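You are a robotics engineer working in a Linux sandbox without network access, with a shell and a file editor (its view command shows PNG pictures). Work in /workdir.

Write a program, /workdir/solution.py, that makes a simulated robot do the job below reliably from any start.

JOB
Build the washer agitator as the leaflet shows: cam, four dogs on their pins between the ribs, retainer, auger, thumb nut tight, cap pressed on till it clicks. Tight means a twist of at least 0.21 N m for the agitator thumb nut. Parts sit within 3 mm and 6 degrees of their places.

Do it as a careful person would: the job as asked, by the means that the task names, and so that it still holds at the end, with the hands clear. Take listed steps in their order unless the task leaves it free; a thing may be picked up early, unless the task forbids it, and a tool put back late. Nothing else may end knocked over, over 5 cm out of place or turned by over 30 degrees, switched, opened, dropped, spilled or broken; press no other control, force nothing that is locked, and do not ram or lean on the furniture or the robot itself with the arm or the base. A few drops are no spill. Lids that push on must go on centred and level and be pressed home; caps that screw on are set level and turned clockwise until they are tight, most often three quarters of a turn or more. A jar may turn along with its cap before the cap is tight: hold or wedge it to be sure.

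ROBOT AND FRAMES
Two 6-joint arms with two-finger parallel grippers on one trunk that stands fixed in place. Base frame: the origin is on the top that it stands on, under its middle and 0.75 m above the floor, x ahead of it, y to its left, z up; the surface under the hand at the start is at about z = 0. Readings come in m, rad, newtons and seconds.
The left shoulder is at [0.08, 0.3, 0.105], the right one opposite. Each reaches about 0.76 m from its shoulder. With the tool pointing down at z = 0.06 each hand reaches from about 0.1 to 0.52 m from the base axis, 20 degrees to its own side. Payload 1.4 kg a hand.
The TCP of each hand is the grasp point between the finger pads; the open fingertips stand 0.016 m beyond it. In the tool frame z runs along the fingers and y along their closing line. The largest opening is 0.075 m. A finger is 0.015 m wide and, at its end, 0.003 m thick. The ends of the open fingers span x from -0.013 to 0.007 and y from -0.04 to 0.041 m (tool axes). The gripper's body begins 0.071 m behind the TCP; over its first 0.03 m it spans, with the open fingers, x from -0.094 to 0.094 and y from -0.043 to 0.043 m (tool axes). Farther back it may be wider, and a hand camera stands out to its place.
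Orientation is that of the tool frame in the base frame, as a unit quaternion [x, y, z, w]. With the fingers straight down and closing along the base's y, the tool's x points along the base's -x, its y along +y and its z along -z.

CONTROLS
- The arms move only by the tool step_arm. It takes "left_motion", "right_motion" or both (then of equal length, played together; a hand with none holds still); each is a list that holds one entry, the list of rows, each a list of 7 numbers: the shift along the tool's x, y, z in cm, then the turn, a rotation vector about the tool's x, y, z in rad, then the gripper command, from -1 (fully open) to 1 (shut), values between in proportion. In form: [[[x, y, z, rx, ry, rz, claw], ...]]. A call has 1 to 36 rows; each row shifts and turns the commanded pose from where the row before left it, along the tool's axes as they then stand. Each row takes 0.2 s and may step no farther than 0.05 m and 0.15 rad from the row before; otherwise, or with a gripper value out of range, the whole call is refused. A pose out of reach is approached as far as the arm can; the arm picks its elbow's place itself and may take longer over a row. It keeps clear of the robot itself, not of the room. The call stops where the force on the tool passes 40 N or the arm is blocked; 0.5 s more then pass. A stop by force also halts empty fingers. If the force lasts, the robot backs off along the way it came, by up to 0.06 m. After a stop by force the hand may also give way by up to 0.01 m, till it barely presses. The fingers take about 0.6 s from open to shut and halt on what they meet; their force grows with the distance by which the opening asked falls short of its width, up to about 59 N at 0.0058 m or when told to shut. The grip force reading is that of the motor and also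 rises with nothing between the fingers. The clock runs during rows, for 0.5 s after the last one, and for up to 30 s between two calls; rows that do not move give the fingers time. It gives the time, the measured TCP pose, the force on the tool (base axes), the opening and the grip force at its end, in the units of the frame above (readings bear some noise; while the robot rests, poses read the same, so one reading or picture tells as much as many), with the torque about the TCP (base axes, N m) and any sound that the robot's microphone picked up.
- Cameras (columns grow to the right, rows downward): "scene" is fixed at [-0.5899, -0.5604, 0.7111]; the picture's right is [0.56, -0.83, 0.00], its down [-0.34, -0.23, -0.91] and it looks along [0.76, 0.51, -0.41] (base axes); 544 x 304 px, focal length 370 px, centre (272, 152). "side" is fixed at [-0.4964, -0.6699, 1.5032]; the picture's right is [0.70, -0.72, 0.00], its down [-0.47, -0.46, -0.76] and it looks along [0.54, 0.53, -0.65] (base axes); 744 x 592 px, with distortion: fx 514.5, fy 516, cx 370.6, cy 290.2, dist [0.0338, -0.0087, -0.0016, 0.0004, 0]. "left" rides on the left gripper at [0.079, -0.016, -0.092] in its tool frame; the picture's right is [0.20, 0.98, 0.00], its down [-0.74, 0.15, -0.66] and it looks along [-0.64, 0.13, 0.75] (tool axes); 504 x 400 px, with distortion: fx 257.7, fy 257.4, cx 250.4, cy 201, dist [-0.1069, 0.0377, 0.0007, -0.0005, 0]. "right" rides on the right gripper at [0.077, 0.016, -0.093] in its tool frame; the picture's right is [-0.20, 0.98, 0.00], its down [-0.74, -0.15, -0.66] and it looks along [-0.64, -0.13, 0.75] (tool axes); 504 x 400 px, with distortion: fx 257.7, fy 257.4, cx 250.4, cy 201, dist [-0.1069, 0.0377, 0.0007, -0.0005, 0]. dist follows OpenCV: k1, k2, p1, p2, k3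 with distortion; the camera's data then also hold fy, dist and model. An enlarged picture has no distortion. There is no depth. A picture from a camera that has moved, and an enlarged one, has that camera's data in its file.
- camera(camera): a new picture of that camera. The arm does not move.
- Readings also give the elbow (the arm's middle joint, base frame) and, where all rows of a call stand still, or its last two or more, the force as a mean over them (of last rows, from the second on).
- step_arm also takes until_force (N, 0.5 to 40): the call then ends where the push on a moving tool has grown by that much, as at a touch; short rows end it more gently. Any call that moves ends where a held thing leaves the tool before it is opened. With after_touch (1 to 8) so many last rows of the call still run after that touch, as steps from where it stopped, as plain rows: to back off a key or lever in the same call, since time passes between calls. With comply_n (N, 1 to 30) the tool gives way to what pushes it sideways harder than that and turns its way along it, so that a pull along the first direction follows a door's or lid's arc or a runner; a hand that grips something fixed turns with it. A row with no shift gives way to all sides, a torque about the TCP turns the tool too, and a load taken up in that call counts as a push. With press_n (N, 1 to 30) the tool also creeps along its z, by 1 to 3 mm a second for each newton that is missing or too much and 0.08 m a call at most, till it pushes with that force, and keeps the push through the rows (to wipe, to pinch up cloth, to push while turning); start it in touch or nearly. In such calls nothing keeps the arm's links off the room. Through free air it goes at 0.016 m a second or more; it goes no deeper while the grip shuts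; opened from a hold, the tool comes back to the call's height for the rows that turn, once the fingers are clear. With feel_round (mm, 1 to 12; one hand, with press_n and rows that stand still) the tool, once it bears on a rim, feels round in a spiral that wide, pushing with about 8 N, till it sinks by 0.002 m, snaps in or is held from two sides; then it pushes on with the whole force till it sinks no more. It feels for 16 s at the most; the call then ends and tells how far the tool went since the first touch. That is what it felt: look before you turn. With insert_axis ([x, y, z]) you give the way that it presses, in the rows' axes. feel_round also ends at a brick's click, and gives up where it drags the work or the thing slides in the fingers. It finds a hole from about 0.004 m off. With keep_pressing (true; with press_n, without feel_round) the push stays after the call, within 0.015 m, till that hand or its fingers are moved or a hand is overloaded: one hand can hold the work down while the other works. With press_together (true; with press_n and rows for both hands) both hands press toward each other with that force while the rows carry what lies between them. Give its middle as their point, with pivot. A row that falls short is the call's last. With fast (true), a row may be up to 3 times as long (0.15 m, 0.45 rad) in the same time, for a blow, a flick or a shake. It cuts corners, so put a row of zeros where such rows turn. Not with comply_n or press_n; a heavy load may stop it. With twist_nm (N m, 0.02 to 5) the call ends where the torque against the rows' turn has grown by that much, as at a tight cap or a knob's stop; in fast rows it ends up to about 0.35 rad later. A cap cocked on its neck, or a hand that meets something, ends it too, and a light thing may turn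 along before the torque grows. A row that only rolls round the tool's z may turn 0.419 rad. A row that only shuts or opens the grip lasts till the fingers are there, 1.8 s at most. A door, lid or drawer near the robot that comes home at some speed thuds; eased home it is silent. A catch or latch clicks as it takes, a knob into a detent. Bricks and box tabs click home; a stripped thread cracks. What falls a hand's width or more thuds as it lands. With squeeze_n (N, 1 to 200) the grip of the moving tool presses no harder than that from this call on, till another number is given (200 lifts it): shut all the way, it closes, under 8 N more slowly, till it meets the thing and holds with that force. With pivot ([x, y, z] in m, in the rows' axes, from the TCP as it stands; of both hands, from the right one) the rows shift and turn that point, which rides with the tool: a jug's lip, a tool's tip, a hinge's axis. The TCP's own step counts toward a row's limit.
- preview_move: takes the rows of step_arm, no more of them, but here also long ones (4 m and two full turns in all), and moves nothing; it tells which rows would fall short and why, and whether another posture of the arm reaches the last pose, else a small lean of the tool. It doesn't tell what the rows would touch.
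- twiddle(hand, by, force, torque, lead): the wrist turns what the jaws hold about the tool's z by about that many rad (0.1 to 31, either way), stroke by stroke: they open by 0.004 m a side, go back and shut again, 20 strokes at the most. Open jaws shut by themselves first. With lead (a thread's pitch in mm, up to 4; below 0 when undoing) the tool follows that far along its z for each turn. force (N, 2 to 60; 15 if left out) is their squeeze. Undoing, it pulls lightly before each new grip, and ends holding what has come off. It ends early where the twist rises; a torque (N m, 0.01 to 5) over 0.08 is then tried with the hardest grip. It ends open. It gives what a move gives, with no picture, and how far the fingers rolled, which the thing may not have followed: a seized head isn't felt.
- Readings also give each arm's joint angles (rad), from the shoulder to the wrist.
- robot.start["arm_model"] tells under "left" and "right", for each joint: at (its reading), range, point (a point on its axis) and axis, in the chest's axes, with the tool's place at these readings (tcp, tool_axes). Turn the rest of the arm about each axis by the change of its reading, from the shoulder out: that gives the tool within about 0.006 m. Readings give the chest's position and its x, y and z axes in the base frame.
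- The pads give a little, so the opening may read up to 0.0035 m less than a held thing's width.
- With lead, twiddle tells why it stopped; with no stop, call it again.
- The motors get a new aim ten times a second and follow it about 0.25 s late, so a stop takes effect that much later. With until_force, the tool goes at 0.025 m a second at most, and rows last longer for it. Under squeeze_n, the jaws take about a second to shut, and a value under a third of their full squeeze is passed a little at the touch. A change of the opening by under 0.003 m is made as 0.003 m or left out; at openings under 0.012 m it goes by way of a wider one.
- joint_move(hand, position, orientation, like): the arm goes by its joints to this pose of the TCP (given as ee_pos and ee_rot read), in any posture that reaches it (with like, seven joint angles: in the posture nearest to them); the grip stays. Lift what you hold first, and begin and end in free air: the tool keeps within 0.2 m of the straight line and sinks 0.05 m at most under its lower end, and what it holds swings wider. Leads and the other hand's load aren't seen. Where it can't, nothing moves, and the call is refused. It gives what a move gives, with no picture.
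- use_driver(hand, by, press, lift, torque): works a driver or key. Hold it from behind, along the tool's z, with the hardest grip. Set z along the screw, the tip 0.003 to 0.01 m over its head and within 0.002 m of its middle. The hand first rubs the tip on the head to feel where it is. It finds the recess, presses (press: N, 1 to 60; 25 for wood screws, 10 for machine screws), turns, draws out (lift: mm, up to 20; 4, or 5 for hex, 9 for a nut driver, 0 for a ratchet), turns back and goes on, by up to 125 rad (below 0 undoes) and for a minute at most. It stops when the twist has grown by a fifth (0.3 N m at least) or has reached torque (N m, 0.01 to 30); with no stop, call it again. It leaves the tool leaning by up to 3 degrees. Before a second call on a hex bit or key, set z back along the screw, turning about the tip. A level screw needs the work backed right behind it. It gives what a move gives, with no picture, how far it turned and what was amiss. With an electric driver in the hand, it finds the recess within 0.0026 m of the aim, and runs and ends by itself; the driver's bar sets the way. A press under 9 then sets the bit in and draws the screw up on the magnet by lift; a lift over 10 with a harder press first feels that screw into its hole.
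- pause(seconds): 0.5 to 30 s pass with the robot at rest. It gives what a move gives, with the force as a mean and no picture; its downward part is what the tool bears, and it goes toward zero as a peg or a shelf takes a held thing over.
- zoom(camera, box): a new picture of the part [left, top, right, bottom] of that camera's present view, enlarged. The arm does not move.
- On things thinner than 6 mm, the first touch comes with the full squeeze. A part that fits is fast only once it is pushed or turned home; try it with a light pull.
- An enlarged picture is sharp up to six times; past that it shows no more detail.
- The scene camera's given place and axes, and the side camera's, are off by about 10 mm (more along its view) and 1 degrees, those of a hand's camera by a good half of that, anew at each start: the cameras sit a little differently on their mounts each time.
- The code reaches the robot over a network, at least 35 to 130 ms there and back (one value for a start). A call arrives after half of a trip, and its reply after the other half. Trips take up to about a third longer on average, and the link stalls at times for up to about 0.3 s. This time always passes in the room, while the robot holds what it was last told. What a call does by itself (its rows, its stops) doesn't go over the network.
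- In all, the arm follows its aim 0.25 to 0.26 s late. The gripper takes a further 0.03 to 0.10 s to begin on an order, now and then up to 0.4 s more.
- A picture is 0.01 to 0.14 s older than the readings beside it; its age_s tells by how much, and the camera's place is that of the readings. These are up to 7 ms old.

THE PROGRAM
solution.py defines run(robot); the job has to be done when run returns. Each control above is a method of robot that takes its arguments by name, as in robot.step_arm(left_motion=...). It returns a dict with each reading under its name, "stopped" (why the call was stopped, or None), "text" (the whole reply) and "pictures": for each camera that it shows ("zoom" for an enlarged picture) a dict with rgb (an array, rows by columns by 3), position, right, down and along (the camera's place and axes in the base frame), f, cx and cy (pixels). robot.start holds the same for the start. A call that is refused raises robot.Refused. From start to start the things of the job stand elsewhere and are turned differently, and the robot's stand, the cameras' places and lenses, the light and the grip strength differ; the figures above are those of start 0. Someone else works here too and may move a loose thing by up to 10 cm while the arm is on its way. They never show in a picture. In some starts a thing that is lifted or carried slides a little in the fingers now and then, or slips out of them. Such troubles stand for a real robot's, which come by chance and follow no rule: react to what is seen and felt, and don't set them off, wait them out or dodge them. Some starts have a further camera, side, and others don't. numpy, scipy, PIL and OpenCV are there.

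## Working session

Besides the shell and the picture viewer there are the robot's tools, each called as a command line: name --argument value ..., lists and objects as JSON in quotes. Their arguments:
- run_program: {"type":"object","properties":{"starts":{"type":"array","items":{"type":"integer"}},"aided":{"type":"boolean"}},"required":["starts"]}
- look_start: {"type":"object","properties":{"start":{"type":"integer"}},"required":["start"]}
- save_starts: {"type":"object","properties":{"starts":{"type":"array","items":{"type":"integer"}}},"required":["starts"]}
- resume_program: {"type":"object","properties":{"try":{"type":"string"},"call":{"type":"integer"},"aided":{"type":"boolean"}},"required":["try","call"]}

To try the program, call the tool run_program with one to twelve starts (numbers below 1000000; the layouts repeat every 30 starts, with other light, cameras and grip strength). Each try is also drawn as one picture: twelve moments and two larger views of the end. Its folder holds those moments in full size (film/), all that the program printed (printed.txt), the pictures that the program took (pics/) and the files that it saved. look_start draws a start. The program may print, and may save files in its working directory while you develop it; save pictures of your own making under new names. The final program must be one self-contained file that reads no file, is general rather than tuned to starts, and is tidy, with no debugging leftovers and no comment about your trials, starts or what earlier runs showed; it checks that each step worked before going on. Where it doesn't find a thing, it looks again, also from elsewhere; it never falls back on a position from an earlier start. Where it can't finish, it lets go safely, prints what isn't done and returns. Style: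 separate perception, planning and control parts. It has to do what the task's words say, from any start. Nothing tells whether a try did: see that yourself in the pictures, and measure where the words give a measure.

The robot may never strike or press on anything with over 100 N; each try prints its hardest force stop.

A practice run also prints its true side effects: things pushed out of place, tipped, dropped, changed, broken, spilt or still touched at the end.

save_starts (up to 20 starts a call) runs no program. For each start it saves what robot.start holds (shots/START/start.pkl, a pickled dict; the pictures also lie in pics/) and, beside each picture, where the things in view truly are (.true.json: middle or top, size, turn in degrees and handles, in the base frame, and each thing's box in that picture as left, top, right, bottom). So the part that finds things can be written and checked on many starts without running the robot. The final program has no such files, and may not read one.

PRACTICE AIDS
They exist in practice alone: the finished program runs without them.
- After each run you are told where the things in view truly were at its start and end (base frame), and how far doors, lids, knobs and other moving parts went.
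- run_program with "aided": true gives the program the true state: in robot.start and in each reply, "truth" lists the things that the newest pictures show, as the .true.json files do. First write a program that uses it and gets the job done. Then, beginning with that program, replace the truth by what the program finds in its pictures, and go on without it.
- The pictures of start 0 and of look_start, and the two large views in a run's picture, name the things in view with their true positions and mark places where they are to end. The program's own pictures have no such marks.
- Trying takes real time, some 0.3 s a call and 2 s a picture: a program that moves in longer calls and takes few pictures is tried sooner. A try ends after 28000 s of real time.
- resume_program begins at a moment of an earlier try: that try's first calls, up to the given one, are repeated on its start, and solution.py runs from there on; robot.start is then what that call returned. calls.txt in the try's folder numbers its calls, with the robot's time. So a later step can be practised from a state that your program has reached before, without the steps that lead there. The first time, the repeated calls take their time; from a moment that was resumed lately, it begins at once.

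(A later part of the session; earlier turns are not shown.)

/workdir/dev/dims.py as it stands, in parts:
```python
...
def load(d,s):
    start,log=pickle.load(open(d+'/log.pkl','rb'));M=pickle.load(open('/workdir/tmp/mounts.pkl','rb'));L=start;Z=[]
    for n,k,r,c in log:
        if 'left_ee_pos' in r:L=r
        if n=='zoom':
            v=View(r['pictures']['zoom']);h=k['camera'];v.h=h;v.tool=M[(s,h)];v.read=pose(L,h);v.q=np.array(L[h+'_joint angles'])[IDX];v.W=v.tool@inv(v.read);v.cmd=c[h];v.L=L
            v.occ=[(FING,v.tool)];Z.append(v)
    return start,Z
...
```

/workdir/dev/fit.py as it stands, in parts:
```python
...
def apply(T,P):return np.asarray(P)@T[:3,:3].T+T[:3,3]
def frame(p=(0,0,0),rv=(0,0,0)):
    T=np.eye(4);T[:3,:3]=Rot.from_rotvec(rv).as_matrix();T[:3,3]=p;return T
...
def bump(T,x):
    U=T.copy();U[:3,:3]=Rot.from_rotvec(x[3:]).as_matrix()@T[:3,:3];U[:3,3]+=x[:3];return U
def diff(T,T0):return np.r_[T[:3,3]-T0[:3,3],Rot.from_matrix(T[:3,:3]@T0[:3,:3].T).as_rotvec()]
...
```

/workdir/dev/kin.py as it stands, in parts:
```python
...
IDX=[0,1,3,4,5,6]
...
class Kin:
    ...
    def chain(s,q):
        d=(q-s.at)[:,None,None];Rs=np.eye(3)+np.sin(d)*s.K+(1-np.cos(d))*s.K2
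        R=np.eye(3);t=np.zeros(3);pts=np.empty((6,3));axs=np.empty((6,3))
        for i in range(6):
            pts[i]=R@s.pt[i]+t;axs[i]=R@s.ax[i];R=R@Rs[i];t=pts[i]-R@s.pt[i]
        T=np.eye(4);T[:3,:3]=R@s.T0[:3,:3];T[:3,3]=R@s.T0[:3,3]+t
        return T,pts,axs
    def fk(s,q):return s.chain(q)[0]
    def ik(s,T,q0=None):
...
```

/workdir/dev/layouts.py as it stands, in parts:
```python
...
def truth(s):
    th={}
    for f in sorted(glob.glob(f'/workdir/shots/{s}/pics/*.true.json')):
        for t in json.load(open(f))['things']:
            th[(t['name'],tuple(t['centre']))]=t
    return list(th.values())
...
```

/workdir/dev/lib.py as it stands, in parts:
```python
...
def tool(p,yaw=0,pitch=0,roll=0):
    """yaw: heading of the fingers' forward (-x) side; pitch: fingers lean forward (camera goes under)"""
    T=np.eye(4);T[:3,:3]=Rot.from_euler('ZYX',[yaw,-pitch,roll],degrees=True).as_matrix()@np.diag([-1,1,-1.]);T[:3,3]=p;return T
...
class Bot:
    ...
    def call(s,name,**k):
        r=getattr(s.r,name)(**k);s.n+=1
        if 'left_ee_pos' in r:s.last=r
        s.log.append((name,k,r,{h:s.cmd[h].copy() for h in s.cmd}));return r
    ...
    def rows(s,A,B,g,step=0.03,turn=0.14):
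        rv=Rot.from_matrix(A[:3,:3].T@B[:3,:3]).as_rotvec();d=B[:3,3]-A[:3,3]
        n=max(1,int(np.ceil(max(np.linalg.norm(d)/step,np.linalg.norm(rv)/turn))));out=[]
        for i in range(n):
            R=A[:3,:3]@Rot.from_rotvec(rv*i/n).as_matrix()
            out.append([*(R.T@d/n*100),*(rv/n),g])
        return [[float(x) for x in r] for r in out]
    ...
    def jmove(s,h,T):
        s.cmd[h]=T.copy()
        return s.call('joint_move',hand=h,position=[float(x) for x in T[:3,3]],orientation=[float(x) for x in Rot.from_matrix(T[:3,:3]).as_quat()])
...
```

```bash
cd /workdir; cat dev/models.py; cat dev/dims.py; cat dev/fingerfit.py; cat dev/collect.py; cat solution.py
```

```text
from fit import *
def rot(p,a):
    p=np.array(p,float);c,s=np.cos(np.radians(a)),np.sin(np.radians(a));q=p.copy();q[...,0]=c*p[...,0]-s*p[...,1];q[...,1]=s*p[...,0]+c*p[...,1];return q
def prism(poly,z0,z1,skip=()):return Block([(*p,z0) for p in poly],[(*p,z1) for p in poly],skip)
def cam(R=43,t=6,cd=.8,rh=11,H=36,ch=1.5,ri=5.5,pr=29,rp=2.6,hp=21,cp=0.9,ang=75,d=12.5,g=7.9,l=2.5,w=1,hr=10,ribs=True):
    S=[Lathe([(ri,0),(R,0),(R,t-cd),(R-cd,t),(rh,t),(rh,H-ch),(rh-ch,H),(ri,H)],skip=(0,))]
    if ribs:
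      for k in range(4):
        c=rot([pr,0],90*k);S.append(Lathe([(0,t),(rp,t),(rp,hp-cp),(rp-cp,hp),(0,hp)],c))
        for sg in(-1,1):
            S.append(prism(c+rot(np.array([(d-l,sg*g-w),(d+l,sg*g-w),(d+l,sg*g+w),(d-l,sg*g+w)]),90*k+ang),t,hr))
    return Shape(S)
def dog(R=7,H=14,ch=1,ri=3.2,ci=1,x0=4.5,w0=6.4,x1=20,w1=4.4):
    out=lambda z,c:[(x0,c-w0,z),(x1,c-w1,z),(x1,w1-c,z),(x0,w0-c,z)]
    return Shape([Lathe([(ri,0),(R-ch,0),(R,ch),(R,H-ch),(R-ch,H),(ri+ci,H),(ri,H-ci)],skip=(0,1)),
      Block(out(ch,0),out(H-ch,0),skip=(3,5,7)),Block(out(H-ch,0),out(H,ch),skip=(0,1,2,3,7,8,9,10,11))])
def retainer(R=41,t=3,rh=16,H=17,ch=1,ri=12):
    return Shape([Lathe([(ri,0),(R,0),(R,t),(rh,t),(rh,H-ch),(rh-ch,H),(ri,H)])])
def base(R=100,zb=11.2,t=14.7,r1=49,z0=30.7,z1=56,r2=45.1,z2=70,ch=2,s1=5,zs=109.2,s2=3.75,H=149.7,ct=1.3,fw=1.6,fr=95.2,fz=29,fk=72,fz2=45,fz3=53,fins=True):
    S=[Lathe([(0,zb),(R,zb),(R,t),(r1,z0),(r1,z1),(r2,z1),(r2,z2-ch),(r2-ch,z2),(s1,z2),(s1,zs),(s2,zs+1),(s2,H-ct),(s2-ct,H),(0,H)])]
    if fins:
        pol=[(r1-1,z0-2),(fr,t),(fr,fz),(fk,fz2),(r1-1,fz3)]
        for k in range(4):S.append(Block(rot([(r,-fw,z) for r,z in pol],90*k+45),rot([(r,fw,z) for r,z in pol],90*k+45),skip=(0,4,5,9,10,14)))
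    return Shape(S)
class Helix:
    def __init__(s,r0,r1,z0,pitch,turns,th,a0):s.r0,s.r1,s.z0,s.pitch,s.turns,s.th,s.a0=r0*MM,r1*MM,z0*MM,pitch*MM,turns,th*MM,np.radians(a0)
    def inside(s,P):
        r=np.hypot(P[...,0],P[...,1]);t=((np.arctan2(P[...,1],P[...,0])-s.a0)*np.sign(s.turns)/(2*np.pi))%1;m=np.zeros(r.shape,bool)
        for k in range(int(np.ceil(abs(s.turns)))):m|=(t+k<abs(s.turns))&(np.abs(P[...,2]+s.th/2-s.z0-s.pitch*(t+k))<s.th/2-1e-4)
        return m&(r<s.r1-1e-4)&(r>s.r0)
    def edges(s,eye,gap):
        t=np.arange(0,abs(s.turns),gap/(2*np.pi*s.r1));f=lambda t:np.c_[s.r1*np.cos(s.a0+np.sign(s.turns)*2*np.pi*t),s.r1*np.sin(s.a0+np.sign(s.turns)*2*np.pi*t),s.z0+s.pitch*t]
        P=f(t);D=unit(f(t+1e-4)-P);return np.vstack([P,P-[0,0,s.th]]),np.vstack([D,D]),np.r_[0*t,0*t+1].astype(int)
def auger(R=49,z1=46,r2=26,z2=64,z3=76,r3=23,H=84,ch=1.5,ri=4.5,fl=True,R1=61,h0=6.5,pitch=30,turns=1.15,th=2,a0=0):
    return Shape([Lathe([(0,0),(R,0),(R,z1),(r2,z2),(r2,z3),(r3,z3),(r3,H-ch),(r3-ch,H),(ri,H),(ri,H-5),(0,H-5)],skip=(9,))]+([Helix(R,R1,h0,pitch,turns,th,a0)] if fl else []))
def nut(R=13.5,H=15,ch=1):return Shape([Lathe([(0,0),(R,0),(R,H-ch),(R-ch,H),(0,H)])])
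def cap(R=26.5,H=31,ch=2):return Shape([Lathe([(0,0),(R,0),(R,H-ch),(R-ch,H),(0,H)])])
def fingers(op=75,xf=6,xf1=6,xf2=6,zt=16,xb=-5,t0=3,zk=-10,xk=-25,tk=6.5,zm=-35,xm=-52,ze=-52,te=22,tb0=3,tbk=6.5):
    S=[]
    for sg in(-1,1):
        q=lambda xf,xb,t,tb,z:[(xf,sg*op/2,z),(xf,sg*(op/2+t),z),(xb,sg*(op/2+tb),z),(xb,sg*op/2,z)]
        tm=tk+(te-tk)*(zm-zk)/(ze-zk);xfm=xf1+(xf2-xf1)*(zm-zk)/(ze-zk)
        S+=[Block(q(xf,xb,t0,tb0,zt),q(xf1,xk,tk,tbk,zk),skip=(4,5,6,7)),Block(q(xf1,xk,tk,tbk,zk),q(xfm,xm,tm,tm,zm),skip=range(8)),Block(q(xfm,xm,tm,tm,zm),q(xf2,-90,te,te,ze),skip=(0,1,2,3,4,5,6,7,10,11))]
    return Shape(S)
from models import *
import pickle
def zooms(d):
    start,log=pickle.load(open(d+'/log.pkl','rb'))
    return [View(r['pictures']['zoom']) for n,k,r,c in log if n=='zoom']
def quality(v,m,T,sig,others=()):
    P,D,K=samples(v,m,T,others,gap_px=3);C,uv,n=normals(v,T,P,D);off,st=match(v,uv,n,sig*1.5)
    return (st*np.exp(-.5*(off/sig)**2)).sum()
def tune(make,par,free,V,Ts,steps=(1,.5,.25,.12),sig=1.2,mult={}):
    par=dict(par);Ts=list(Ts)
    for st in steps:
      for rep in range(2):
        for k in free:
            best=None
            for d in(0,-1,1,-2,2):
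                p=dict(par);p[k]+=d*st*mult.get(k,1)
                try:m=make(**p)
                except Exception:continue
                q=sum(quality(v,m,T,sig,getattr(v,"occ",())) for v,T in zip(V,Ts))
                if best is None or q>best[0]:best=(q,p)
            par=best[1]
        m=make(**par);Ts=[refine(v,m,T,(2,1.5,1),getattr(v,"occ",()),(.1,1))[0] for v,T in zip(V,Ts)]
    print({k:round(float(x),2) for k,x in par.items()},round(best[0]));return par,Ts
def plane(v,T,O,U,W,ur,vr,res,grid=5):
    us=np.arange(*ur,res);vs=np.arange(*vr,res);uu,vv=np.meshgrid(us,vs)
    P=(np.array(O)+uu[...,None]*np.array(U)+vv[...,None]*np.array(W))*MM;px=v.px(apply(T,P)).astype(np.float32)
    im=cv2.remap(v.rgb,px[...,0],px[...,1],cv2.INTER_CUBIC)
    from rect import drawgrid
    return drawgrid(im,us*MM,vs*MM,grid*MM)
def defaults(f):
    import inspect;return {k:p.default for k,p in inspect.signature(f).parameters.items()}
from lib import pose
from kin import Kin,IDX
from layouts import truth
def load(d,s):
    start,log=pickle.load(open(d+'/log.pkl','rb'));M=pickle.load(open('/workdir/tmp/mounts.pkl','rb'));L=start;Z=[]
    for n,k,r,c in log:
        if 'left_ee_pos' in r:L=r
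        if n=='zoom':
            v=View(r['pictures']['zoom']);h=k['camera'];v.h=h;v.tool=M[(s,h)];v.read=pose(L,h);v.q=np.array(L[h+'_joint angles'])[IDX];v.W=v.tool@inv(v.read);v.cmd=c[h];v.L=L
            v.occ=[(FING,v.tool)];Z.append(v)
    return start,Z
FING=fingers(op=73.5,xf=7.5,xf1=7.5,xf2=7.5,zt=17,xb=-8,t0=4.5,tk=9,te=26,xk=-30,tb0=4.5,tbk=9)
def tpose(s,name):
    t=[t for t in truth(s) if t['name']==name][0];return frame([*t['centre'][:2],t['foot_top_z'][0]],[0,0,np.radians(t['yaw'])])
def gn(make,par,free,V,Ts,sigs=(4,3,2,1.5,1,1),sd=2):
    par=dict(par);Ts=list(Ts);nf=len(free);p0=np.array([par[k] for k in free],float)
    for sig in sigs:
        m=make(**par);ms=[make(**{**par,k:par[k]+1e-4}) for k in free]
        N=nf+6*len(V);H=np.zeros((N,N));b=np.zeros(N);H[range(nf),range(nf)]=sd**-2.;b[:nf]=(p0-[par[k] for k in free])/sd**2;sc=[]
        for i,(v,T) in enumerate(zip(V,Ts)):
            eye=inv(T)[:3,3];gap=3.0137*np.linalg.norm(eye)/v.f;P,D,K=m.edges(eye,gap)
            dP=[]
            for mm in ms:
                Q=mm.edges(eye,gap)[0];dP.append((Q-P)/1e-4 if len(Q)==len(P) else 0*P)
            dP=np.array(dP);C=apply(T,P);uv=v.px(C);ok=(C[:,2]>0.02)&np.all((uv>3)&(uv<v.size-4),1);ok[ok]=~hidden(m,P[ok],eye)
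            for sh,To in getattr(v,'occ',()):ok[ok]=~hidden(sh,apply(inv(To)@T,P[ok]),inv(To)[:3,3])
            P,D,dP=P[ok],D[ok],dP[:,ok];C,uv,n=normals(v,T,P,D);off,st=match(v,uv,n,sig);J=jac(v,T,C,n)
            J=np.c_[np.einsum('kij,ij->ik',dP,J[:,:3]@T[:3,:3]),J];w=st/(1+(off/(.6*sig))**2)**2/3
            sl=np.r_[np.arange(nf),nf+6*i+np.arange(6)];H[np.ix_(sl,sl)]+=J.T@(w[:,None]*J);b[sl]+=J.T@(w*off);H[sl[nf:],sl[nf:]]+=[1e4]*3+[1e2]*3
            sc.append(np.mean(st*(abs(off)<1)))
        x=np.linalg.solve(H,b)
        for j,k in enumerate(free):par[k]+=x[j]
        Ts=[bump(T,x[nf+6*i:nf+6*i+6]) for i,T in enumerate(Ts)]
    s=np.sqrt(np.diag(np.linalg.inv(H)))
    print(', '.join('%s=%.2f(%.2f)'%(k,par[k],s[j]) for j,k in enumerate(free)),np.round(sc,2));return par,Ts
def yawscan(v,m,T,angs,occ=(),sig=1.5):
    q=[quality(v,m,T@frame(rv=[0,0,np.radians(a)]),sig,occ) for a in angs];return T@frame(rv=[0,0,np.radians(angs[int(np.argmax(q))])])
def sheet(out,cols=3,f='tmp/a.png'):
    h=max(o.shape[0] for o in out);w=max(o.shape[1] for o in out);out=[cv2.copyMakeBorder(o,0,h-o.shape[0],0,w-o.shape[1],0) for o in out]
    while len(out)%cols:out.append(0*out[0])
    cv2.imwrite('/workdir/'+f,np.vstack([np.hstack(out[i:i+cols]) for i in range(0,len(out),cols)])[...,::-1])
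import sys; sys.path.insert(0,'/workdir/dev')
from dims import *
from lib import pose
groups=[]
for s in range(30):
    st=pickle.load(open(f'shots/{s}/start.pkl','rb'))
    for h in('left','right'):
        v=View(st['pictures'][h]);v.op=st[h+'_opening'];groups.append(dict(V=[v],T0=inv(v.T)@pose(st,h),key=(s,h)))
for s in(0,7):
    start,log=pickle.load(open(f'runs/008_start{s}/log.pkl','rb'));i=0
    for n,k,r,c in log:
        if n=='zoom':
            i+=1
            if i%4==0:v=View(r['pictures']['zoom']);v.op=.075;[g for g in groups if g['key']==(s,k['camera'])][0]['V'].append(v)
start,log=pickle.load(open(f'runs/007_start0/log.pkl','rb'))
for n,k,r,c in log:
    if n=='camera':print(r.get('left_opening'))
    if 'left_opening' in r:op=r['left_opening']
    if n=='camera' and op>0.01:
        v=View(list(r['pictures'].values())[0]);v.op=op;groups[0]['V']+=[v]*5
print(op)
# vertices: A0 A1 A2 (outer), B0 (tip inner), C0 C1 C2 (back inner)
X0=np.array([[6,2.5,16],[6,6.5,-10],[6,20,-46],[6,0,16],[-5,0,16],[-25,0,-10],[-50,2,-33]],float)*MM
SD=np.array([[2,.5,.3],[3,2,4],[3,3,.01],[2,.01,.3],[2,.01,1],[3,2,.01],[5,3,.01]])*MM
seg=[(0,1,14),(1,2,14),(3,0,2),(3,4,6),(4,5,14),(5,6,12)]
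Wt=[];Dt=[]
for a,b,n in seg:
    for t in (np.arange(n)+.5)/n:
        w=np.zeros(7);w[a]=1-t;w[b]=t;Wt.append(w);d=np.zeros(7);d[a]=-1;d[b]=1;Dt.append(d)
Wt=np.array(Wt);Dt=np.array(Dt);X=X0.copy()
def pts(X,op):
    P=Wt@X+[0,op/2,0];D=unit(Dt@X);m=np.array([1,-1,1]);k=slice(None) if op>0.05 else slice(0,28)
    return np.vstack([P[k],P[k]*m]),np.vstack([D[k],D[k]*m]),np.vstack([Wt[k],Wt[k]]),np.r_[np.ones(len(P[k])),-np.ones(len(P[k]))]
class Sh:
    def inside(s,P):return np.zeros(P.shape[:-1],bool)
    def edges(s,e,g):P,D,_,_=pts(X,.075);return P,D,np.zeros(len(P))
for g in groups:
    T,_=slide(g['V'][0],Sh(),g['T0'],30,np.arange(.88,1.13,.015));T[:3,:3]=g['T0'][:3,:3];g['T']=T
for sig in(4,3,3,2,2,1.5,1.2,1,1,1):
    N=21+6*len(groups);H=np.zeros((N,N));b=np.zeros(N);rs=[]
    H[:21,:21]+=np.diag(SD.ravel()**-2.);b[:21]+=(X0-X).ravel()/SD.ravel()**2
    for i,g in enumerate(groups):
        T=g['T'];sl=np.r_[np.arange(21),21+6*i+np.arange(6)];w0=np.array([.004]*3+[.007]*3)**-2
        H[sl[21:],sl[21:]]+=w0;b[sl[21:]]-=w0*diff(T,g['T0'])
        for v in g['V']:
            P,D,Wv,sg=pts(X,v.op);C,uv,n=normals(v,T,P,D);ok=np.all((uv>3)&(uv<v.size-4),1)
            if ok.sum()<4:continue
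            C,uv,n,Wv,sg=C[ok],uv[ok],n[ok],Wv[ok],sg[ok];z=v.f/258;off,st=match(v,uv,n,sig*z**.5);J=jac(v,T,C,n)
            gx=(J[:,:3]@T[:3,:3])*np.c_[0*sg+1,sg,0*sg+1];J=np.c_[(Wv[:,:,None]*gx[:,None,:]).reshape(-1,21),J]
            w=st/(1+(off/(.6*sig*z**.5))**2)**2*2/z;H[np.ix_(sl,sl)]+=J.T@(w[:,None]*J);b[sl]+=J.T@(w*off);rs.append(np.median(np.abs(off)))
    x=np.linalg.solve(H,b);X+=x[:21].reshape(7,3)
    for i,g in enumerate(groups):g['T']=bump(g['T'],x[21+6*i:27+6*i])
np.set_printoptions(suppress=True);print(np.round(X*1e3,2).tolist(),np.round(np.percentile(rs,[50,90,100]),2))
E=np.array([diff(g['T'],g['T0']) for g in groups])*1e3
for k in(0,1):print(np.round(E[k::2].mean(0),1),np.round(E[k::2].std(0),1),np.round(np.abs(E[k::2]).max(0),1))
print(np.round(E[[0,1,14,15]],1))
pickle.dump({g['key']:g['T'] for g in groups},open('tmp/mounts.pkl','wb'))
out=[]
for g,j in [(groups[0],6),(groups[0],-1),(groups[1],5)]:
    v=g['V'][j];im=cv2.resize((255*(v.rgb/255)**.6).astype(np.uint8),None,fx=1.3,fy=1.3)
    for u in (v.px(apply(g['T'],pts(X,v.op)[0]))+.5)*1.3-.5:cv2.circle(im,tuple(np.round(u*16).astype(int)),16,(255,0,0),-1,cv2.LINE_AA,4)
    out.append(im)
cv2.imwrite('tmp/a.png',np.hstack(out)[...,::-1])
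import sys; sys.path.insert(0,'/workdir/dev')
from dims import *
obs={}
for s in(0,7):
    st,Z=load(f'runs/008_start{s}',s);O=[]
    for i,v in enumerate(Z):
        best=None
        for name,m in[('agitator cam',cam()),('agitator base',base()),('agitator auger',auger())]:
            Tw=tpose(s,name);T=v.W@Tw;c=apply(T,[0,0,.03]);d=np.linalg.norm(v.px(c)-v.size/2) if c[2]>0 else 1e9
            if best is None or d<best[0]:best=(d,name,m,Tw,T)
        d,name,m,Tw,T=best
        T,val=slide(v,m,T,70,np.arange(.94,1.07,.02),v.occ);T,o=refine(v,m,T,others=v.occ,sd=(.05,.3));T,o=refine(v,m,T,(3,2,1,1),others=v.occ,sd=(.05,.3))
        O.append(dict(h=v.h,q=v.q,read=v.read,cmd=v.cmd,tool=v.tool,name=name,Tw=Tw,T=T,H=o['H'],score=o['score']))
        true=Tw@inv(T)@v.tool;e=diff(true,v.read)
        if s==0 and i%2==0:print(i,v.h,name[9:],round(o['score'],2),np.round(e[:3]*1e3,1),np.round(np.degrees(e[3:]),1),np.round(v.q,1))
    obs[s]=(st,O)
pickle.dump(obs,open('tmp/obs.pkl','wb'))
import sys; sys.path.insert(0,'/workdir/dev')
from lib import *
from kin import *
def run(robot):
    b=Bot(robot);rng=np.random.default_rng(1)
    tr={t['name']:t for t in robot.start['truth']}
    B=np.array(tr['agitator base']['centre']);C=np.array(tr['agitator cam']['centre']);A=np.array(tr['agitator auger']['centre'])
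    obs=[(B,0.012,0.151),(B,0.05,0.075),(B,0.1,0.05),(C,0.045,0.045),(A,0.062,0.092),(np.zeros(3),0.05,1)]
    def clear(h,T):
        P=hand_points(h)@T[:3,:3].T+T[:3,3];c=min(P[:,2].min()-0.03,0.47-P[:,0].max())
        for o,r,z in obs:c=min(c,np.maximum(np.hypot(*(P[:,:2]-o[:2]).T)-r,P[:,2]-z).min())
        return c>0.018
    def tryit(h,T):
        k=Kin(robot.start,h);A=b.cmd[h];q=np.array(b.last[h+'_joint angles'])[IDX];rv=logR(A[:3,:3].T@T[:3,:3])
        if not clear(h,T):return False
        for t in np.linspace(0.1,1,10):
            U=A.copy();U[:3,3]+=t*(T[:3,3]-A[:3,3]);U[:3,:3]=A[:3,:3]@Rot.from_rotvec(t*rv).as_matrix()
            q,m=k.ik(U,q)
            if m<0.04 or (t>0.25 and not clear(h,U)) or np.hypot(U[0,3]-.06,abs(U[1,3])-.3)<0.17:return False
        b.move(h,T,hold=1);e=np.linalg.norm(b.T(h)[:3,3]-T[:3,3])
        if e>0.008:b.show('bad',h);b.jmove(h,b.T(h))
        return True
    def survey(h,P,rad,n,dist,pit,lim=0.06):
        for i in range(n):
            for a in range(3000):
                T=aim(b,h,P+rng.uniform(-lim,lim,3)*[1,1,0],rng.uniform(*dist),rng.uniform(-180,180),rng.uniform(*pit))
                if tryit(h,T):break
            else:print('none',h);break
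            b.zoom(h,P,rad)
    for h in('left','right'):b.jmove(h,b.T(h))
    survey('left',C*[1,1,0]+[0,0,.02],0.075,18,(0.19,0.28),(-15,25),0.04)
    survey('left',B*[1,1,0]+[0,0,.06],0.12,3,(0.25,0.3),(40,50),0.01)
    survey('left',B*[1,1,0]+[0,0,.06],0.13,8,(0.25,0.33),(0,30),0.02)
    b.jmove('left',tool([0.3,0.25,0.16]))
    b.jmove('right',tool([0.3,-0.25,0.17]))
    survey('right',B*[1,1,0]+[0,0,.06],0.13,18,(0.23,0.3),(-15,25),0.03)
    survey('right',A*[1,1,0]+[0,0,.05],0.085,3,(0.21,0.26),(33,45),0.01)
    survey('right',A*[1,1,0]+[0,0,.05],0.085,5,(0.21,0.26),(-15,20),0.02)
    b.save()
```

View /workdir/start0/pics/000_side.png

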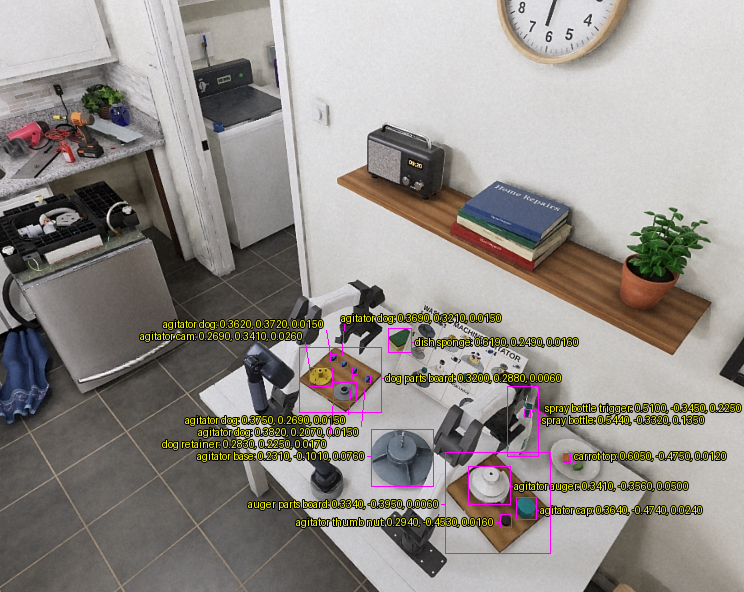

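View /workdir/start0/pics/000_left.png

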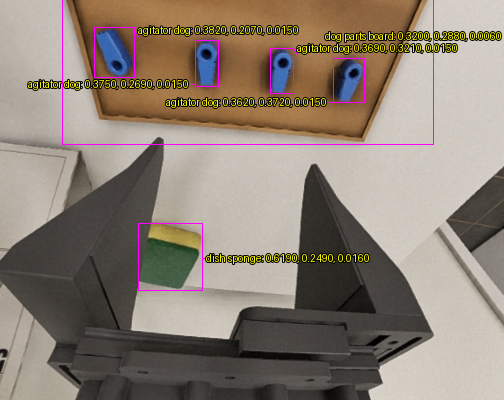

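```bash
cd /workdir; cat dev/layouts.py; cat dev/last.sh; cat dev/mont.py; ls runs; python -c "
import sys; sys.path.insert(0,'dev')
from layouts import truth
import json
for t in truth(0): print(t)
"
```

```text
import json,glob,pickle
import numpy as np
def truth(s):
    th={}
    for f in sorted(glob.glob(f'/workdir/shots/{s}/pics/*.true.json')):
        for t in json.load(open(f))['things']:
            th[(t['name'],tuple(t['centre']))]=t
    return list(th.values())
if __name__=='__main__':
  for s in range(30):
    T=truth(s)
    st=pickle.load(open(f'shots/{s}/start.pkl','rb'))
    g=lambda n:[ (t['centre'][0],t['centre'][1],int(t.get('yaw',0))) for t in T if t['name']==n]
    print(s,'side' in st['pictures'],np.round(st['left_ee_pos'][:2],2),np.round(st['right_ee_pos'][:2],2),'base',g('agitator base'),'dogb',g('dog parts board'),'augb',g('auger parts board'),'spray',g('spray bottle'),'leaf',g('washing machine agitator leaflet'),len(g('agitator dog')))
    szs={(t['name'],tuple(t.get('size',[])),t.get('tilt')) for t in T if 'agit' in t['name'] or 'dog' in t['name']}
    if s==0: s0=szs
    if szs-s0: print('   ',szs-s0)
  print({t['name'] for s in range(30) for t in truth(s)})
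ls -d /workdir/runs/* | tail -1
import sys
from PIL import Image, ImageDraw
# usage: mont.py out cols scale files...
out=sys.argv[1]; cols=int(sys.argv[2]); sc=float(sys.argv[3]); fs=sys.argv[4:]
ims=[Image.open(f).convert('RGB') for f in fs]
ims=[i.resize((int(i.width*sc),int(i.height*sc)),Image.LANCZOS) for i in ims]
w=max(i.width for i in ims); h=max(i.height for i in ims)
rows=(len(ims)+cols-1)//cols
M=Image.new('RGB',(w*cols,h*rows))
for k,i in enumerate(ims):
    ImageDraw.Draw(i).text((3,3),'/'.join(fs[k].split('/')[-3:]),fill=(255,0,0))
    M.paste(i,((k%cols)*w,(k//cols)*h))
M.save(out)
003_start0
004_start0
005_start0
006_start0
007_start0
008_start0
008_start7
{'name': 'agitator base', 'centre': [0.231, -0.101, 0.076], 'size': [0.2, 0.2, 0.151], 'yaw': 102.0, 'tilt': 0, 'foot_top_z': [0.0, 0.151], 'box': [371, 429, 433, 486]}
{'name': 'agitator cam', 'centre': [0.269, 0.341, 0.026], 'size': [0.086, 0.086, 0.036], 'yaw': -83.0, 'tilt': 0, 'foot_top_z': [0.008, 0.044], 'box': [309, 367, 332, 386]}
{'name': 'agitator dog', 'centre': [0.362, 0.372, 0.015], 'size': [0.027, 0.014, 0.014], 'yaw': 7.0, 'tilt': 0, 'foot_top_z': [0.008, 0.022], 'box': [330, 354, 337, 361]}
{'name': 'agitator dog', 'centre': [0.369, 0.321, 0.015], 'size': [0.027, 0.014, 0.014], 'yaw': 7.0, 'tilt': 0, 'foot_top_z': [0.008, 0.022], 'box': [341, 361, 347, 367]}
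{'name': 'agitator dog', 'centre': [0.375, 0.269, 0.015], 'size': [0.027, 0.014, 0.014], 'yaw': 7.0, 'tilt': 0, 'foot_top_z': [0.008, 0.022], 'box': [352, 367, 357, 374]}
{'name': 'agitator dog', 'centre': [0.382, 0.207, 0.015], 'size': [0.027, 0.014, 0.014], 'yaw': -155.0, 'tilt': 0, 'foot_top_z': [0.008, 0.022], 'box': [365, 375, 370, 383]}
{'name': 'dog retainer', 'centre': [0.283, 0.225, 0.017], 'size': [0.082, 0.082, 0.017], 'yaw': -83.0, 'tilt': 0, 'foot_top_z': [0.008, 0.025], 'box': [333, 382, 356, 401]}
{'name': 'agitator auger', 'centre': [0.341, -0.356, 0.05], 'size': [0.122, 0.122, 0.084], 'yaw': -100.0, 'tilt': 0, 'foot_top_z': [0.008, 0.092], 'box': [468, 466, 510, 504]}
{'name': 'agitator thumb nut', 'centre': [0.294, -0.453, 0.016], 'size': [0.028, 0.028, 0.015], 'yaw': 180.0, 'tilt': 0, 'foot_top_z': [0.008, 0.023], 'box': [500, 514, 511, 527]}
{'name': 'agitator cap', 'centre': [0.364, -0.474, 0.024], 'size': [0.053, 0.053, 0.031], 'yaw': -100.0, 'tilt': 0, 'foot_top_z': [0.008, 0.039], 'box': [516, 497, 536, 519]}
{'name': 'dog parts board', 'centre': [0.32, 0.288, 0.006], 'size': [0.23, 0.21, 0.011], 'yaw': -83.0, 'tilt': 0, 'foot_top_z': [0.0, 0.011], 'box': [299, 347, 381, 412]}
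{'name': 'spray bottle', 'centre': [0.544, -0.332, 0.135], 'size': [0.111, 0.058, 0.27], 'yaw': 21.0, 'tilt': 0, 'foot_top_z': [0.0, 0.27], 'box': [507, 386, 538, 456]}
{'name': 'spray bottle trigger', 'centre': [0.51, -0.345, 0.225], 'handles': [[0.503, -0.347, 0.22]], 'moves': 'turns', 'axis': [0.36, -0.93, 0.0], 'pivot': [0.513, -0.343, 0.248], 'now': -0.0, 'shut_open': [0.0, 20.0], 'box': [524, 409, 530, 417]}
{'name': 'auger parts board', 'centre': [0.334, -0.395, 0.006], 'size': [0.23, 0.21, 0.011], 'yaw': -100.0, 'tilt': 0, 'foot_top_z': [0.0, 0.011], 'box': [445, 452, 550, 553]}
{'name': 'dish sponge', 'centre': [0.619, 0.249, 0.016], 'corners': [[0.581, 0.287, 0.003], [0.57, 0.228, 0.003], [0.658, 0.211, 0.017], [0.669, 0.27, 0.003]], 'top_z': 0.032, 'box': [388, 328, 411, 352]}
{'name': 'carrot top', 'centre': [0.605, -0.475, 0.012], 'size': [0.036, 0.022, 0.014], 'yaw': -154.0, 'tilt': 9, 'foot_top_z': [0.003, 0.021], 'box': [563, 453, 570, 462]}
```

```bash
cd /workdir; cat > dev/errfit.py <<'E'
import sys; sys.path.insert(0,'/workdir/dev')
from dims import *
from scipy.optimize import least_squares
np.set_printoptions(suppress=True,linewidth=200,precision=2)
obs=pickle.load(open('tmp/obs.pkl','rb'))
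def gravity(k,q):
    T,pts,axs=k.chain(q)
    # point masses: mid upper arm, elbow, mid forearm, wrist, hand
    M=[(1,(pts[1]+pts[2])/2,.8),(2,(pts[2]+pts[3])/2,.7),(3,(pts[3]+pts[4])/2,.4),(4,pts[5],.35),(5,apply(T,[-.03,0,-.085]),.7)]
    tau=np.zeros(6)
    for j,p,m in M:
        for i in range(j+1):tau[i]+=axs[i]@np.cross(p-pts[i],[0,0,-9.81*m])
    return tau
for s in(0,7):
  st,O=obs[s]
  for h in('left','right'):
    k=Kin(st,h);D=[o for o in O if o['h']==h and o['score']>.45]
    names=sorted({o['name'] for o in D})
    print(s,h,len(D),names,np.round([o['score'] for o in D],2))
    for o in D:
        o['tau']=gravity(k,o['q']);o['F']=k.fk(o['q'])
        o['dq']=k.ik(o['cmd'],o['q'])[0]-o['q']
    print('fk-read',np.std([diff(o['F'],o['read']) for o in D],0)*1e3,np.mean([diff(o['F'],o['read']) for o in D],0)*1e3)
    def res(x,mode,raw=False):
        R=[]
        for o in D:
            dq=x[:6].copy()
            if 'g' in mode:dq+=x[6:12]*o['tau']
            if 'b' in mode:dq+=x[12:18]*np.tanh(o['tau']/.05)
            true=k.fk(o['q']+dq)@inv(o['F'])@o['read']
            if 'm' in mode:true=true@frame(x[18:21],x[21:24])
            i=names.index(o['name']);Tw=bump(o['Tw'],np.r_[x[24+3*i:26+3*i],0,0,0,x[26+3*i]])
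            Tp=o['tool']@inv(true)@Tw;e=diff(Tp,o['T'])
            C=np.linalg.inv(o['H']+np.eye(6))+np.diag([.0003**2]*3+[.002**2]*3)
            R.append(e if raw else np.linalg.cholesky(np.linalg.inv(C)).T@e)
        if raw:return np.array(R)
        sd=np.r_[[.05]*6,[.05]*6,[.02]*6,[.001]*3,[.006]*3,[.0004,.0004,.006]*len(names)]
        return np.r_[np.ravel(R),x/sd]
    for mode in('o','om','ogm','ogbm'):
        r=least_squares(res,np.zeros(24+3*len(names)),args=(mode,),loss='soft_l1',x_scale=.01);x=r.x;E=res(x,mode,True)
        print(mode,round(r.cost,1),'med',np.median(abs(E),0)*1e3,'off',np.degrees(x[:6]),'g',np.degrees(x[6:12]),'b',np.degrees(x[12:18]),'m',x[18:24]*1e3)
    print('tau',np.mean([o['tau'] for o in D],0),np.std([o['tau'] for o in D],0))
E
python dev/errfit.py
```

```text
0 left 27 ['agitator auger', 'agitator base', 'agitator cam'] [0.78 0.78 0.75 0.75 0.77 0.76 0.81 0.79 0.8  0.76 0.79 0.77 0.77 0.78 0.78 0.79 0.81 0.76 0.6  0.79 0.78 0.78 0.78 0.8  0.74 0.81 0.77]
fk-read [0.24 0.19 0.21 1.16 1.24 0.85] [ 0.13 -0.11 -0.08 -0.07 -0.26  0.28]
o 253.3 med [0.4  0.98 0.45 7.31 6.73 8.89] off [ 0.88  0.3  -0.28 -1.6   2.41  2.78] g [-0. -0.  0. -0.  0. -0.] b [ 0. -0.  0.  0.  0.  0.] m [ 0. -0.  0.  0. -0.  0.]
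om 222.8 med [0.35 0.5  0.33 4.7  5.84 6.24] off [ 0.68  0.32  0.61 -2.52  2.19  2.27] g [ 0.  0.  0. -0. -0. -0.] b [-0. -0.  0.  0.  0. -0.] m [-0.29 -0.5  -4.46 -7.36  4.85  0.28]
ogm 130.9 med [0.29 0.29 0.3  2.36 4.74 3.25] off [ 0.72 -1.8  -1.63 -1.83  2.14  2.3 ] g [ 0.    0.27  0.43  0.53  1.71 -0.13] b [-0. -0.  0. -0.  0.  0.] m [ 0.18 -0.29  0.88 -3.86  6.32  0.07]
ogbm 122.4 med [0.32 0.27 0.23 2.43 3.74 3.39] off [ 0.79 -1.46 -1.63 -1.9   2.17  2.36] g [-0.    0.24  0.48  0.01  0.97 -0.12] b [ 0.   -0.21 -0.23  0.15  0.19 -0.39] m [ 0.51 -0.2   0.76 -2.96  7.13 -0.18]
tau [0.   3.9  4.54 0.13 0.04 0.  ] [0.   1.12 0.23 0.23 0.1  0.  ]
0 right 26 ['agitator auger', 'agitator base'] [0.75 0.63 0.77 0.73 0.6  0.74 0.77 0.71 0.78 0.72 0.77 0.75 0.77 0.77 0.75 0.61 0.74 0.78 0.71 0.72 0.72 0.68 0.67 0.73 0.77 0.71]
fk-read [0.19 0.24 0.23 1.1  0.72 0.99] [ 0.07 -0.12 -0.15 -0.18  0.14 -0.11]
o 231.4 med [0.47 0.81 1.1  7.11 7.76 4.56] off [-0.17 -0.53  0.97 -1.09 -0.22  2.6 ] g [ 0. -0. -0.  0. -0. -0.] b [ 0.  0.  0.  0.  0. -0.] m [-0.  0.  0.  0. -0. -0.]
om 208.9 med [0.4  0.68 1.1  5.07 6.97 3.55] off [-0.14 -0.89  1.77 -1.62 -0.2   2.13] g [ 0. -0.  0. -0.  0. -0.] b [ 0.  0. -0.  0. -0. -0.] m [-0.14 -0.33 -2.94 -0.32  5.65  1.02]
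ogm 180.4 med [0.4  0.54 0.73 4.76 7.66 3.47] off [-0.21 -0.18 -0.06 -1.35 -0.21  1.88] g [-0.   -0.13  0.28  0.62  0.26  0.06] b [-0.  0.  0. -0. -0. -0.] m [ 0.01 -0.41 -1.39 -0.74  4.52  1.11]
ogbm 177.5 med [0.45 0.46 0.76 5.09 6.72 3.54] off [-0.24 -0.11  0.62 -1.51 -0.24  1.84] g [-0.   -0.15  0.14  0.2  -0.36  0.06] b [-0.   -0.02  0.1   0.13  0.1   0.18] m [ 0.   -0.4  -2.03 -0.32  4.54  1.11]
tau [ 0.    3.63  4.52  0.1  -0.07 -0.  ] [0.   0.94 0.15 0.13 0.14 0.  ]
7 left 28 ['agitator base', 'agitator cam'] [0.78 0.78 0.79 0.74 0.76 0.73 0.76 0.79 0.78 0.75 0.73 0.76 0.78 0.77 0.76 0.78 0.74 0.76 0.77 0.52 0.68 0.75 0.66 0.63 0.77 0.76 0.72 0.7 ]
fk-read [0.22 0.15 0.26 1.16 1.17 1.01] [-0.16  0.23 -0.1  -0.21 -0.05  0.12]
o 428.1 med [1.12 1.15 0.62 8.02 8.27 6.7 ] off [-0.41  1.6  -0.59  2.92  2.81  0.31] g [ 0. -0. -0. -0. -0.  0.] b [ 0. -0. -0.  0.  0. -0.] m [-0. -0.  0. -0. -0. -0.]
om 409.6 med [1.03 1.01 0.87 5.63 7.37 4.89] off [-0.36  1.39 -0.02  2.46  2.98  0.03] g [-0.  0. -0. -0. -0.  0.] b [-0.  0. -0. -0.  0. -0.] m [-0.34  0.84 -2.22  3.52  5.81 -0.86]
ogm 235.7 med [0.61 0.67 0.58 3.2  3.41 2.83] off [-0.2  -0.02 -6.53  3.35  2.77  0.11] g [0.   0.14 1.29 0.22 1.1  0.06] b [ 0.  0.  0. -0. -0. -0.] m [-0.16  0.21  4.17 -1.91  6.56 -0.06]
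ogbm 233.9 med [0.59 0.71 0.59 3.5  4.14 2.89] off [-0.14  0.05 -6.33  3.29  2.79  0.2 ] g [0.   0.13 1.35 0.08 2.19 0.06] b [ 0.    0.01 -0.45  0.02 -0.2   0.21] m [-0.24  0.1   3.94 -1.72  6.61  0.05]
tau [0.   4.58 4.57 0.16 0.03 0.  ] [0.   1.56 0.32 0.34 0.12 0.  ]
7 right 23 ['agitator auger', 'agitator base'] [0.77 0.75 0.77 0.75 0.78 0.72 0.76 0.76 0.74 0.8  0.73 0.79 0.77 0.74 0.74 0.75 0.74 0.72 0.81 0.77 0.77 0.75 0.81]
fk-read [0.18 0.23 0.22 0.87 1.09 1.12] [-0.15  0.23 -0.05  0.61 -0.08 -0.33]
o 161.4 med [0.44 0.78 0.65 5.93 2.79 3.65] off [-0.07 -0.34  0.79 -1.43 -0.36 -0.14] g [ 0.  0.  0.  0. -0.  0.] b [ 0. -0. -0. -0. -0. -0.] m [ 0. -0.  0.  0. -0. -0.]
om 107.7 med [0.4  0.43 0.7  4.56 2.53 2.7 ] off [-0.1  -0.91  2.29 -2.36 -0.33 -0.69] g [ 0.  0.  0.  0.  0. -0.] b [ 0. -0.  0. -0. -0. -0.] m [ 0.49 -0.22 -5.26  0.85  4.73  0.23]
ogm 99.7 med [0.35 0.37 0.55 3.56 2.62 2.52] off [-0.02 -0.54  1.46 -2.24 -0.27 -0.49] g [-0.   -0.05  0.1   0.53 -0.18 -0.03] b [-0. -0. -0. -0.  0. -0.] m [ 0.34 -0.19 -4.19  0.37  4.17  0.2 ]
ogbm 97.3 med [0.36 0.38 0.59 3.3  2.49 2.29] off [-0.04 -0.43  1.16 -2.27 -0.28 -0.48] g [ 0.   -0.06  0.13  0.22 -0.87 -0.03] b [-0.   -0.07  0.17  0.08  0.11 -0.08] m [ 0.3  -0.18 -4.25  0.55  3.91  0.16]
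tau [ 0.    3.44  4.54  0.11 -0.02 -0.  ] [0.   0.86 0.1  0.1  0.13 0.  ]
```

```bash
cd /workdir
cat > tmp/t.py <<'E'
import sys; sys.path.insert(0,'/workdir/dev')
from lib import *
from kin import *
np.set_printoptions(suppress=True,linewidth=200,precision=3)
st=pickle.load(open('shots/0/start.pkl','rb'))
k=Kin(st,'right');print(k.at);print(k.rng.T);print(k.pt);print(k.ax);print(k.T0)
print(st.keys())
# heading range vs pitch for a dog at the cam
for r in(0.2,0.27,0.34):
  for z in(0.097,0.125):
    for pit in(-20,-10,0,10,20):
        ok=[]
        for y in range(-180,181,5):
            q0=np.array([0,.4,1.3,1.4,1.56,0]);best=-1
            for s in(1,-1):
                q0[5]=s*np.radians(y)*.8;q,m=k.ik(tool([.06+r,-.3,z],y,pit),q0);best=max(best,m)
            ok.append('#' if best>.03 else '.')
        print(r,z,'%3d'%pit,''.join(ok))
E
python tmp/t.py
```

```text
[0.009 0.457 1.282 1.432 1.563 0.006]
[[-2.583 -1.536  0.035 -1.536  0.035 -2.059]
 [ 3.019  2.059  3.054  1.536  3.107  2.059]]
[[ 0.06  -0.3    0.064]
 [ 0.08  -0.3    0.105]
 [ 0.196 -0.299  0.342]
 [ 0.448 -0.297  0.36 ]
 [ 0.485 -0.296  0.285]
 [ 0.445 -0.296  0.251]]
[[ 0.     0.     1.   ]
 [-0.009  1.     0.   ]
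 [-0.009  1.     0.   ]
 [-0.009  1.     0.   ]
 [-1.    -0.009  0.029]
 [-0.029  0.008 -1.   ]]
[[-1.    -0.002 -0.029  0.397]
 [-0.002  1.     0.008 -0.295]
 [ 0.029  0.008 -1.     0.121]
 [ 0.     0.     0.     1.   ]]
dict_keys(['stopped', 'text', 'time_s', 'left_ee_pos', 'left_ee_rot', 'left_force', 'left_torque', 'left_opening', 'left_gripper_force', 'left_joint angles', 'left_elbow', 'right_ee_pos', 'right_ee_rot', 'right_force', 'right_torque', 'right_opening', 'right_gripper_force', 'right_joint angles', 'right_elbow', 'chest position', 'chest axes', 'pictures', 'arm_model'])
0.2 0.097 -20 ........#########################################################........
0.2 0.097 -10 ..........#####################################################..........
0.2 0.097   0 ...........###################################################...........
0.2 0.097  10 .............###############################################.............
0.2 0.097  20 ..............#############################################..............
0.2 0.125 -20 ........###################...................###################........
0.2 0.125 -10 ..........#####################################################..........
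0.2 0.125   0 ...........###################################################...........
0.2 0.125  10 .............###############################################.............
0.2 0.125  20 ..............#############################################..............
0.27 0.097 -20 ..........####################.............####################..........
0.27 0.097 -10 ...........###################################################...........
0.27 0.097   0 ............#################################################............
0.27 0.097  10 .............###############################################.............
0.27 0.097  20 ..............#############################################..............
0.27 0.125 -20 ..........###############.......................###############..........
0.27 0.125 -10 ...........###################################################...........
0.27 0.125   0 ............#################################################............
0.27 0.125  10 .............###############################################.............
0.27 0.125  20 ..............#############################################..............
0.34 0.097 -20 ..........##############.........................##############..........
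0.34 0.097 -10 ...........#####################.........#####################...........
0.34 0.097   0 ............#################################################............
0.34 0.097  10 .............###############################################.............
0.34 0.097  20 ..............#############################################..............
0.34 0.125 -20 ..........############.............................############..........
0.34 0.125 -10 ...........##############.......................##############...........
0.34 0.125   0 ............#################################################............
0.34 0.125  10 .............###############################################.............
0.34 0.125  20 ...............###########################################...............
```

```bash
cd /workdir; cat > tmp/t.py <<'E'
import sys; sys.path.insert(0,'/workdir/dev')
from lib import *
from kin import *
np.set_printoptions(suppress=True,linewidth=200,precision=1)
for d in('008_start0','008_start7'):
  st,log=pickle.load(open(f'runs/{d}/log.pkl','rb'))
  for h in('left','right'):
    k=Kin(st,h);prev=None;R=[]
    for n,kw,r,c in log:
        if n=='step_arm' and h+'_motion' in kw:
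            q=np.array(r[h+'_joint angles'])[IDX];qc=k.ik(c[h],q)[0]
            row=np.array([x for x in kw[h+'_motion'][0] if np.abs(x[:6]).max()>0][-1]);D=np.eye(4);D[:3,3]=row[:3]/100;D[:3,:3]=Rot.from_rotvec(row[3:6]).as_matrix()
            qp=k.ik(c[h]@np.linalg.inv(D),qc)[0];R.append(np.r_[qc-q,qc-qp])
    R=np.array(R)*1e3
    print(d,h)
    for j in range(6):
        p=R[R[:,6+j]>10,j];m=R[R[:,6+j]<-10,j]
        print(j,'pos %.1f %.1f'%(p.mean(),p.std()),'neg %.1f %.1f'%(m.mean(),m.std()),np.round(p[:8]),np.round(m[:8]))
E
python tmp/t.py
```

```text
008_start0 left
0 pos 1.2 3.6 neg -6.1 3.8 [ 1. -0.  3.  4. -2.  3. -3.  4.] [ -6.  -4.  -6.  -1.  -8. -11.  -9.   3.]
1 pos 8.5 5.3 neg -5.4 3.3 [ 8.  3.  8. 13.  1.  7.  4.  5.] [-3. -8. -7. -7. -1. -3. -7. -8.]
2 pos 4.6 4.9 neg -12.4 6.4 [-2.  6.  8.  4.  2.  9.  2.  1.] [ -9.  -6.  -8. -15.  -9.  -9. -14.  -9.]
3 pos 6.1 4.3 neg -1.4 3.1 [ 9.  8.  2.  6.  4.  6. -1.  0.] [-1. -3. -0. -9.  2.  0. -2. -1.]
4 pos 5.6 1.5 neg -6.1 4.0 [3. 4. 4. 7. 7. 4. 5. 7.] [ -6.  -7.  -9.  -4.   0.  -1. -14.  -8.]
5 pos 4.4 3.2 neg -6.0 4.4 [ 1.  5.  6.  6.  5. -2.  3.  9.] [ -5.  -8.  -5.  -5.  -9. -15. -11.  -1.]
008_start0 right
0 pos 4.6 2.6 neg -3.0 4.4 [ 4. -0.  3.  3.  5.  2.  8.  8.] [-6. -2. -8. -1. -8.  3.  8. -4.]
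1 pos 4.3 2.8 neg -7.9 4.3 [-1.  6.  1.  7.  3.  7.  3.  8.] [ -6.  -4.  -9.  -5.  -6.  -8. -11.   1.]
2 pos 6.6 4.4 neg -7.3 2.3 [12.  8.  5. -1.  7.  2. 11.  8.] [ -6.  -6. -10.  -9.  -8.  -9. -11.  -4.]
3 pos 4.4 2.1 neg -4.8 4.0 [5. 3. 6. 7. 7. 2. 5. 3.] [-8. -2. -3. -9. -5. -9.  2.]
4 pos 9.1 2.7 neg -5.8 2.8 [ 8.  7.  7.  7.  8.  8.  8. 16.] [ -4. -11.  -6.   0.  -5.  -5.  -7.  -7.]
5 pos 4.3 3.3 neg -1.5 4.0 [ 4. -2.  3.  7.  2.  3.  4. 11.] [-5. -1. -8. -1.  2. -3.  4.  6.]
008_start7 left
0 pos 5.4 3.8 neg -3.5 3.3 [0. 7. 7. 5. 8. 7. 8. 1.] [-11.   0.  -2. -11.  -4.  -2.  -4.  -2.]
1 pos 6.4 2.6 neg -9.3 3.7 [ 8.  7.  4.  8.  4.  0.  4. 11.] [  0. -12.  -8. -13.  -8. -10. -10. -11.]
2 pos 7.8 3.5 neg -8.8 3.2 [ 1.  8.  5. 14.  4.  8. 12. 11.] [ -8.  -8.  -2.  -8. -13. -15.  -7.  -9.]
3 pos 5.0 3.6 neg -3.8 2.3 [ 6.  4. 12.  9.  1.  5.  6.  8.] [ 0. -4. -4. -5. -8. -4. -2.]
4 pos 5.4 2.5 neg -6.3 2.2 [ 7.  4. 10.  7.  4.  4.  3.  6.] [ -6.  -8.  -8. -10.  -8.  -3.  -4.  -4.]
5 pos 7.2 3.8 neg -5.1 3.8 [-0. 10.  8.  5. 10.  8.  3.  1.] [-11.  -6.  -5. -14.  -3.  -8.  -9.  -5.]
008_start7 right
0 pos 7.8 4.2 neg -3.9 3.1 [ 3.  9. 13.  9.  5. 13.  7.  6.] [-6. -3. -6. -4. -2. -4. -3. -1.]
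1 pos 3.2 3.6 neg -9.1 4.5 [ 7.  4. 12.  6.  2.  3. -0.  1.] [ -8.  -3.  -9. -10.  -4. -15. -15.]
2 pos 8.0 3.5 neg -5.9 3.7 [ 8.  4.  5. 10.  8.  4. 15.  9.] [-10.  -7.  -3. -11.  -5.  -5.  -5.  -7.]
3 pos 3.1 2.7 neg -4.3 2.3 [ 6.  6.  0.  4.  3. -1.  6. -0.] [-3. -6. -2. -4. -2. -9. -5.]
4 pos 9.1 3.0 neg -5.3 2.6 [ 7. 14.  6.  8.  7. 11. 12.  8.] [-6. -3. -5. -7. -6. -7. -3. -0.]
5 pos 8.1 2.4 neg -5.4 4.0 [11. 11.  9.  9.  6.  5. 10.  5.] [ -7.   0.  -6.  -2.  -4.  -6. -10.   0.]
```

```bash
cd /workdir; cat > solution.py <<'E'
import sys; sys.path.insert(0,'/workdir/dev')
from lib import *
from kin import *
np.set_printoptions(suppress=True,linewidth=200,precision=1)
def run(robot):
    b=Bot(robot);h='right';k=Kin(robot.start,h);rng=np.random.default_rng(0)
    b.jmove(h,tool([0.33,-0.3,0.15]))
    Q=lambda:np.array(b.last[h+'_joint angles'])[IDX]
    aim=k.ik(b.cmd[h],Q())[0];print('first',(aim-Q())*1e3)
    def go(a,hold=0):
        A=k.fk(go.a);B=k.fk(a);go.a=a.copy()
        b.call('step_arm',right_motion=[b.rows(A,B,-1)+[[0]*6+[-1]]*hold])
    go.a=aim.copy();a0=aim.copy()
    for d in[2]*8+[-2]*14:
        go(go.a+d*1e-3);print((go.a-a0)[0].round(4)*1e3,(Q()-a0)*1e3,b.last['right_force'])
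    b.call('pause',seconds=3);print('pause',(Q()-a0)*1e3)
    for t in range(5):
        goal=a0+rng.normal(0,.015,6);last=np.zeros(6);G=k.fk(goal)
        for it in range(6):
            e=goal-Q();a=go.a.copy();s=np.sign(e)*(abs(e)>.0009)
            a=np.where(s==0,a,np.where(s==last,a+e,goal+s*.005));last=np.where(s==0,last,s)
            go(a);print(t,it,(goal-Q())*1e3,(a-Q())*1e3,(b.T(h)[:3,3]-G[:3,3])*1e3)
            if abs(goal-Q()).max()<.001:break
E
```

```text
(no output)
```

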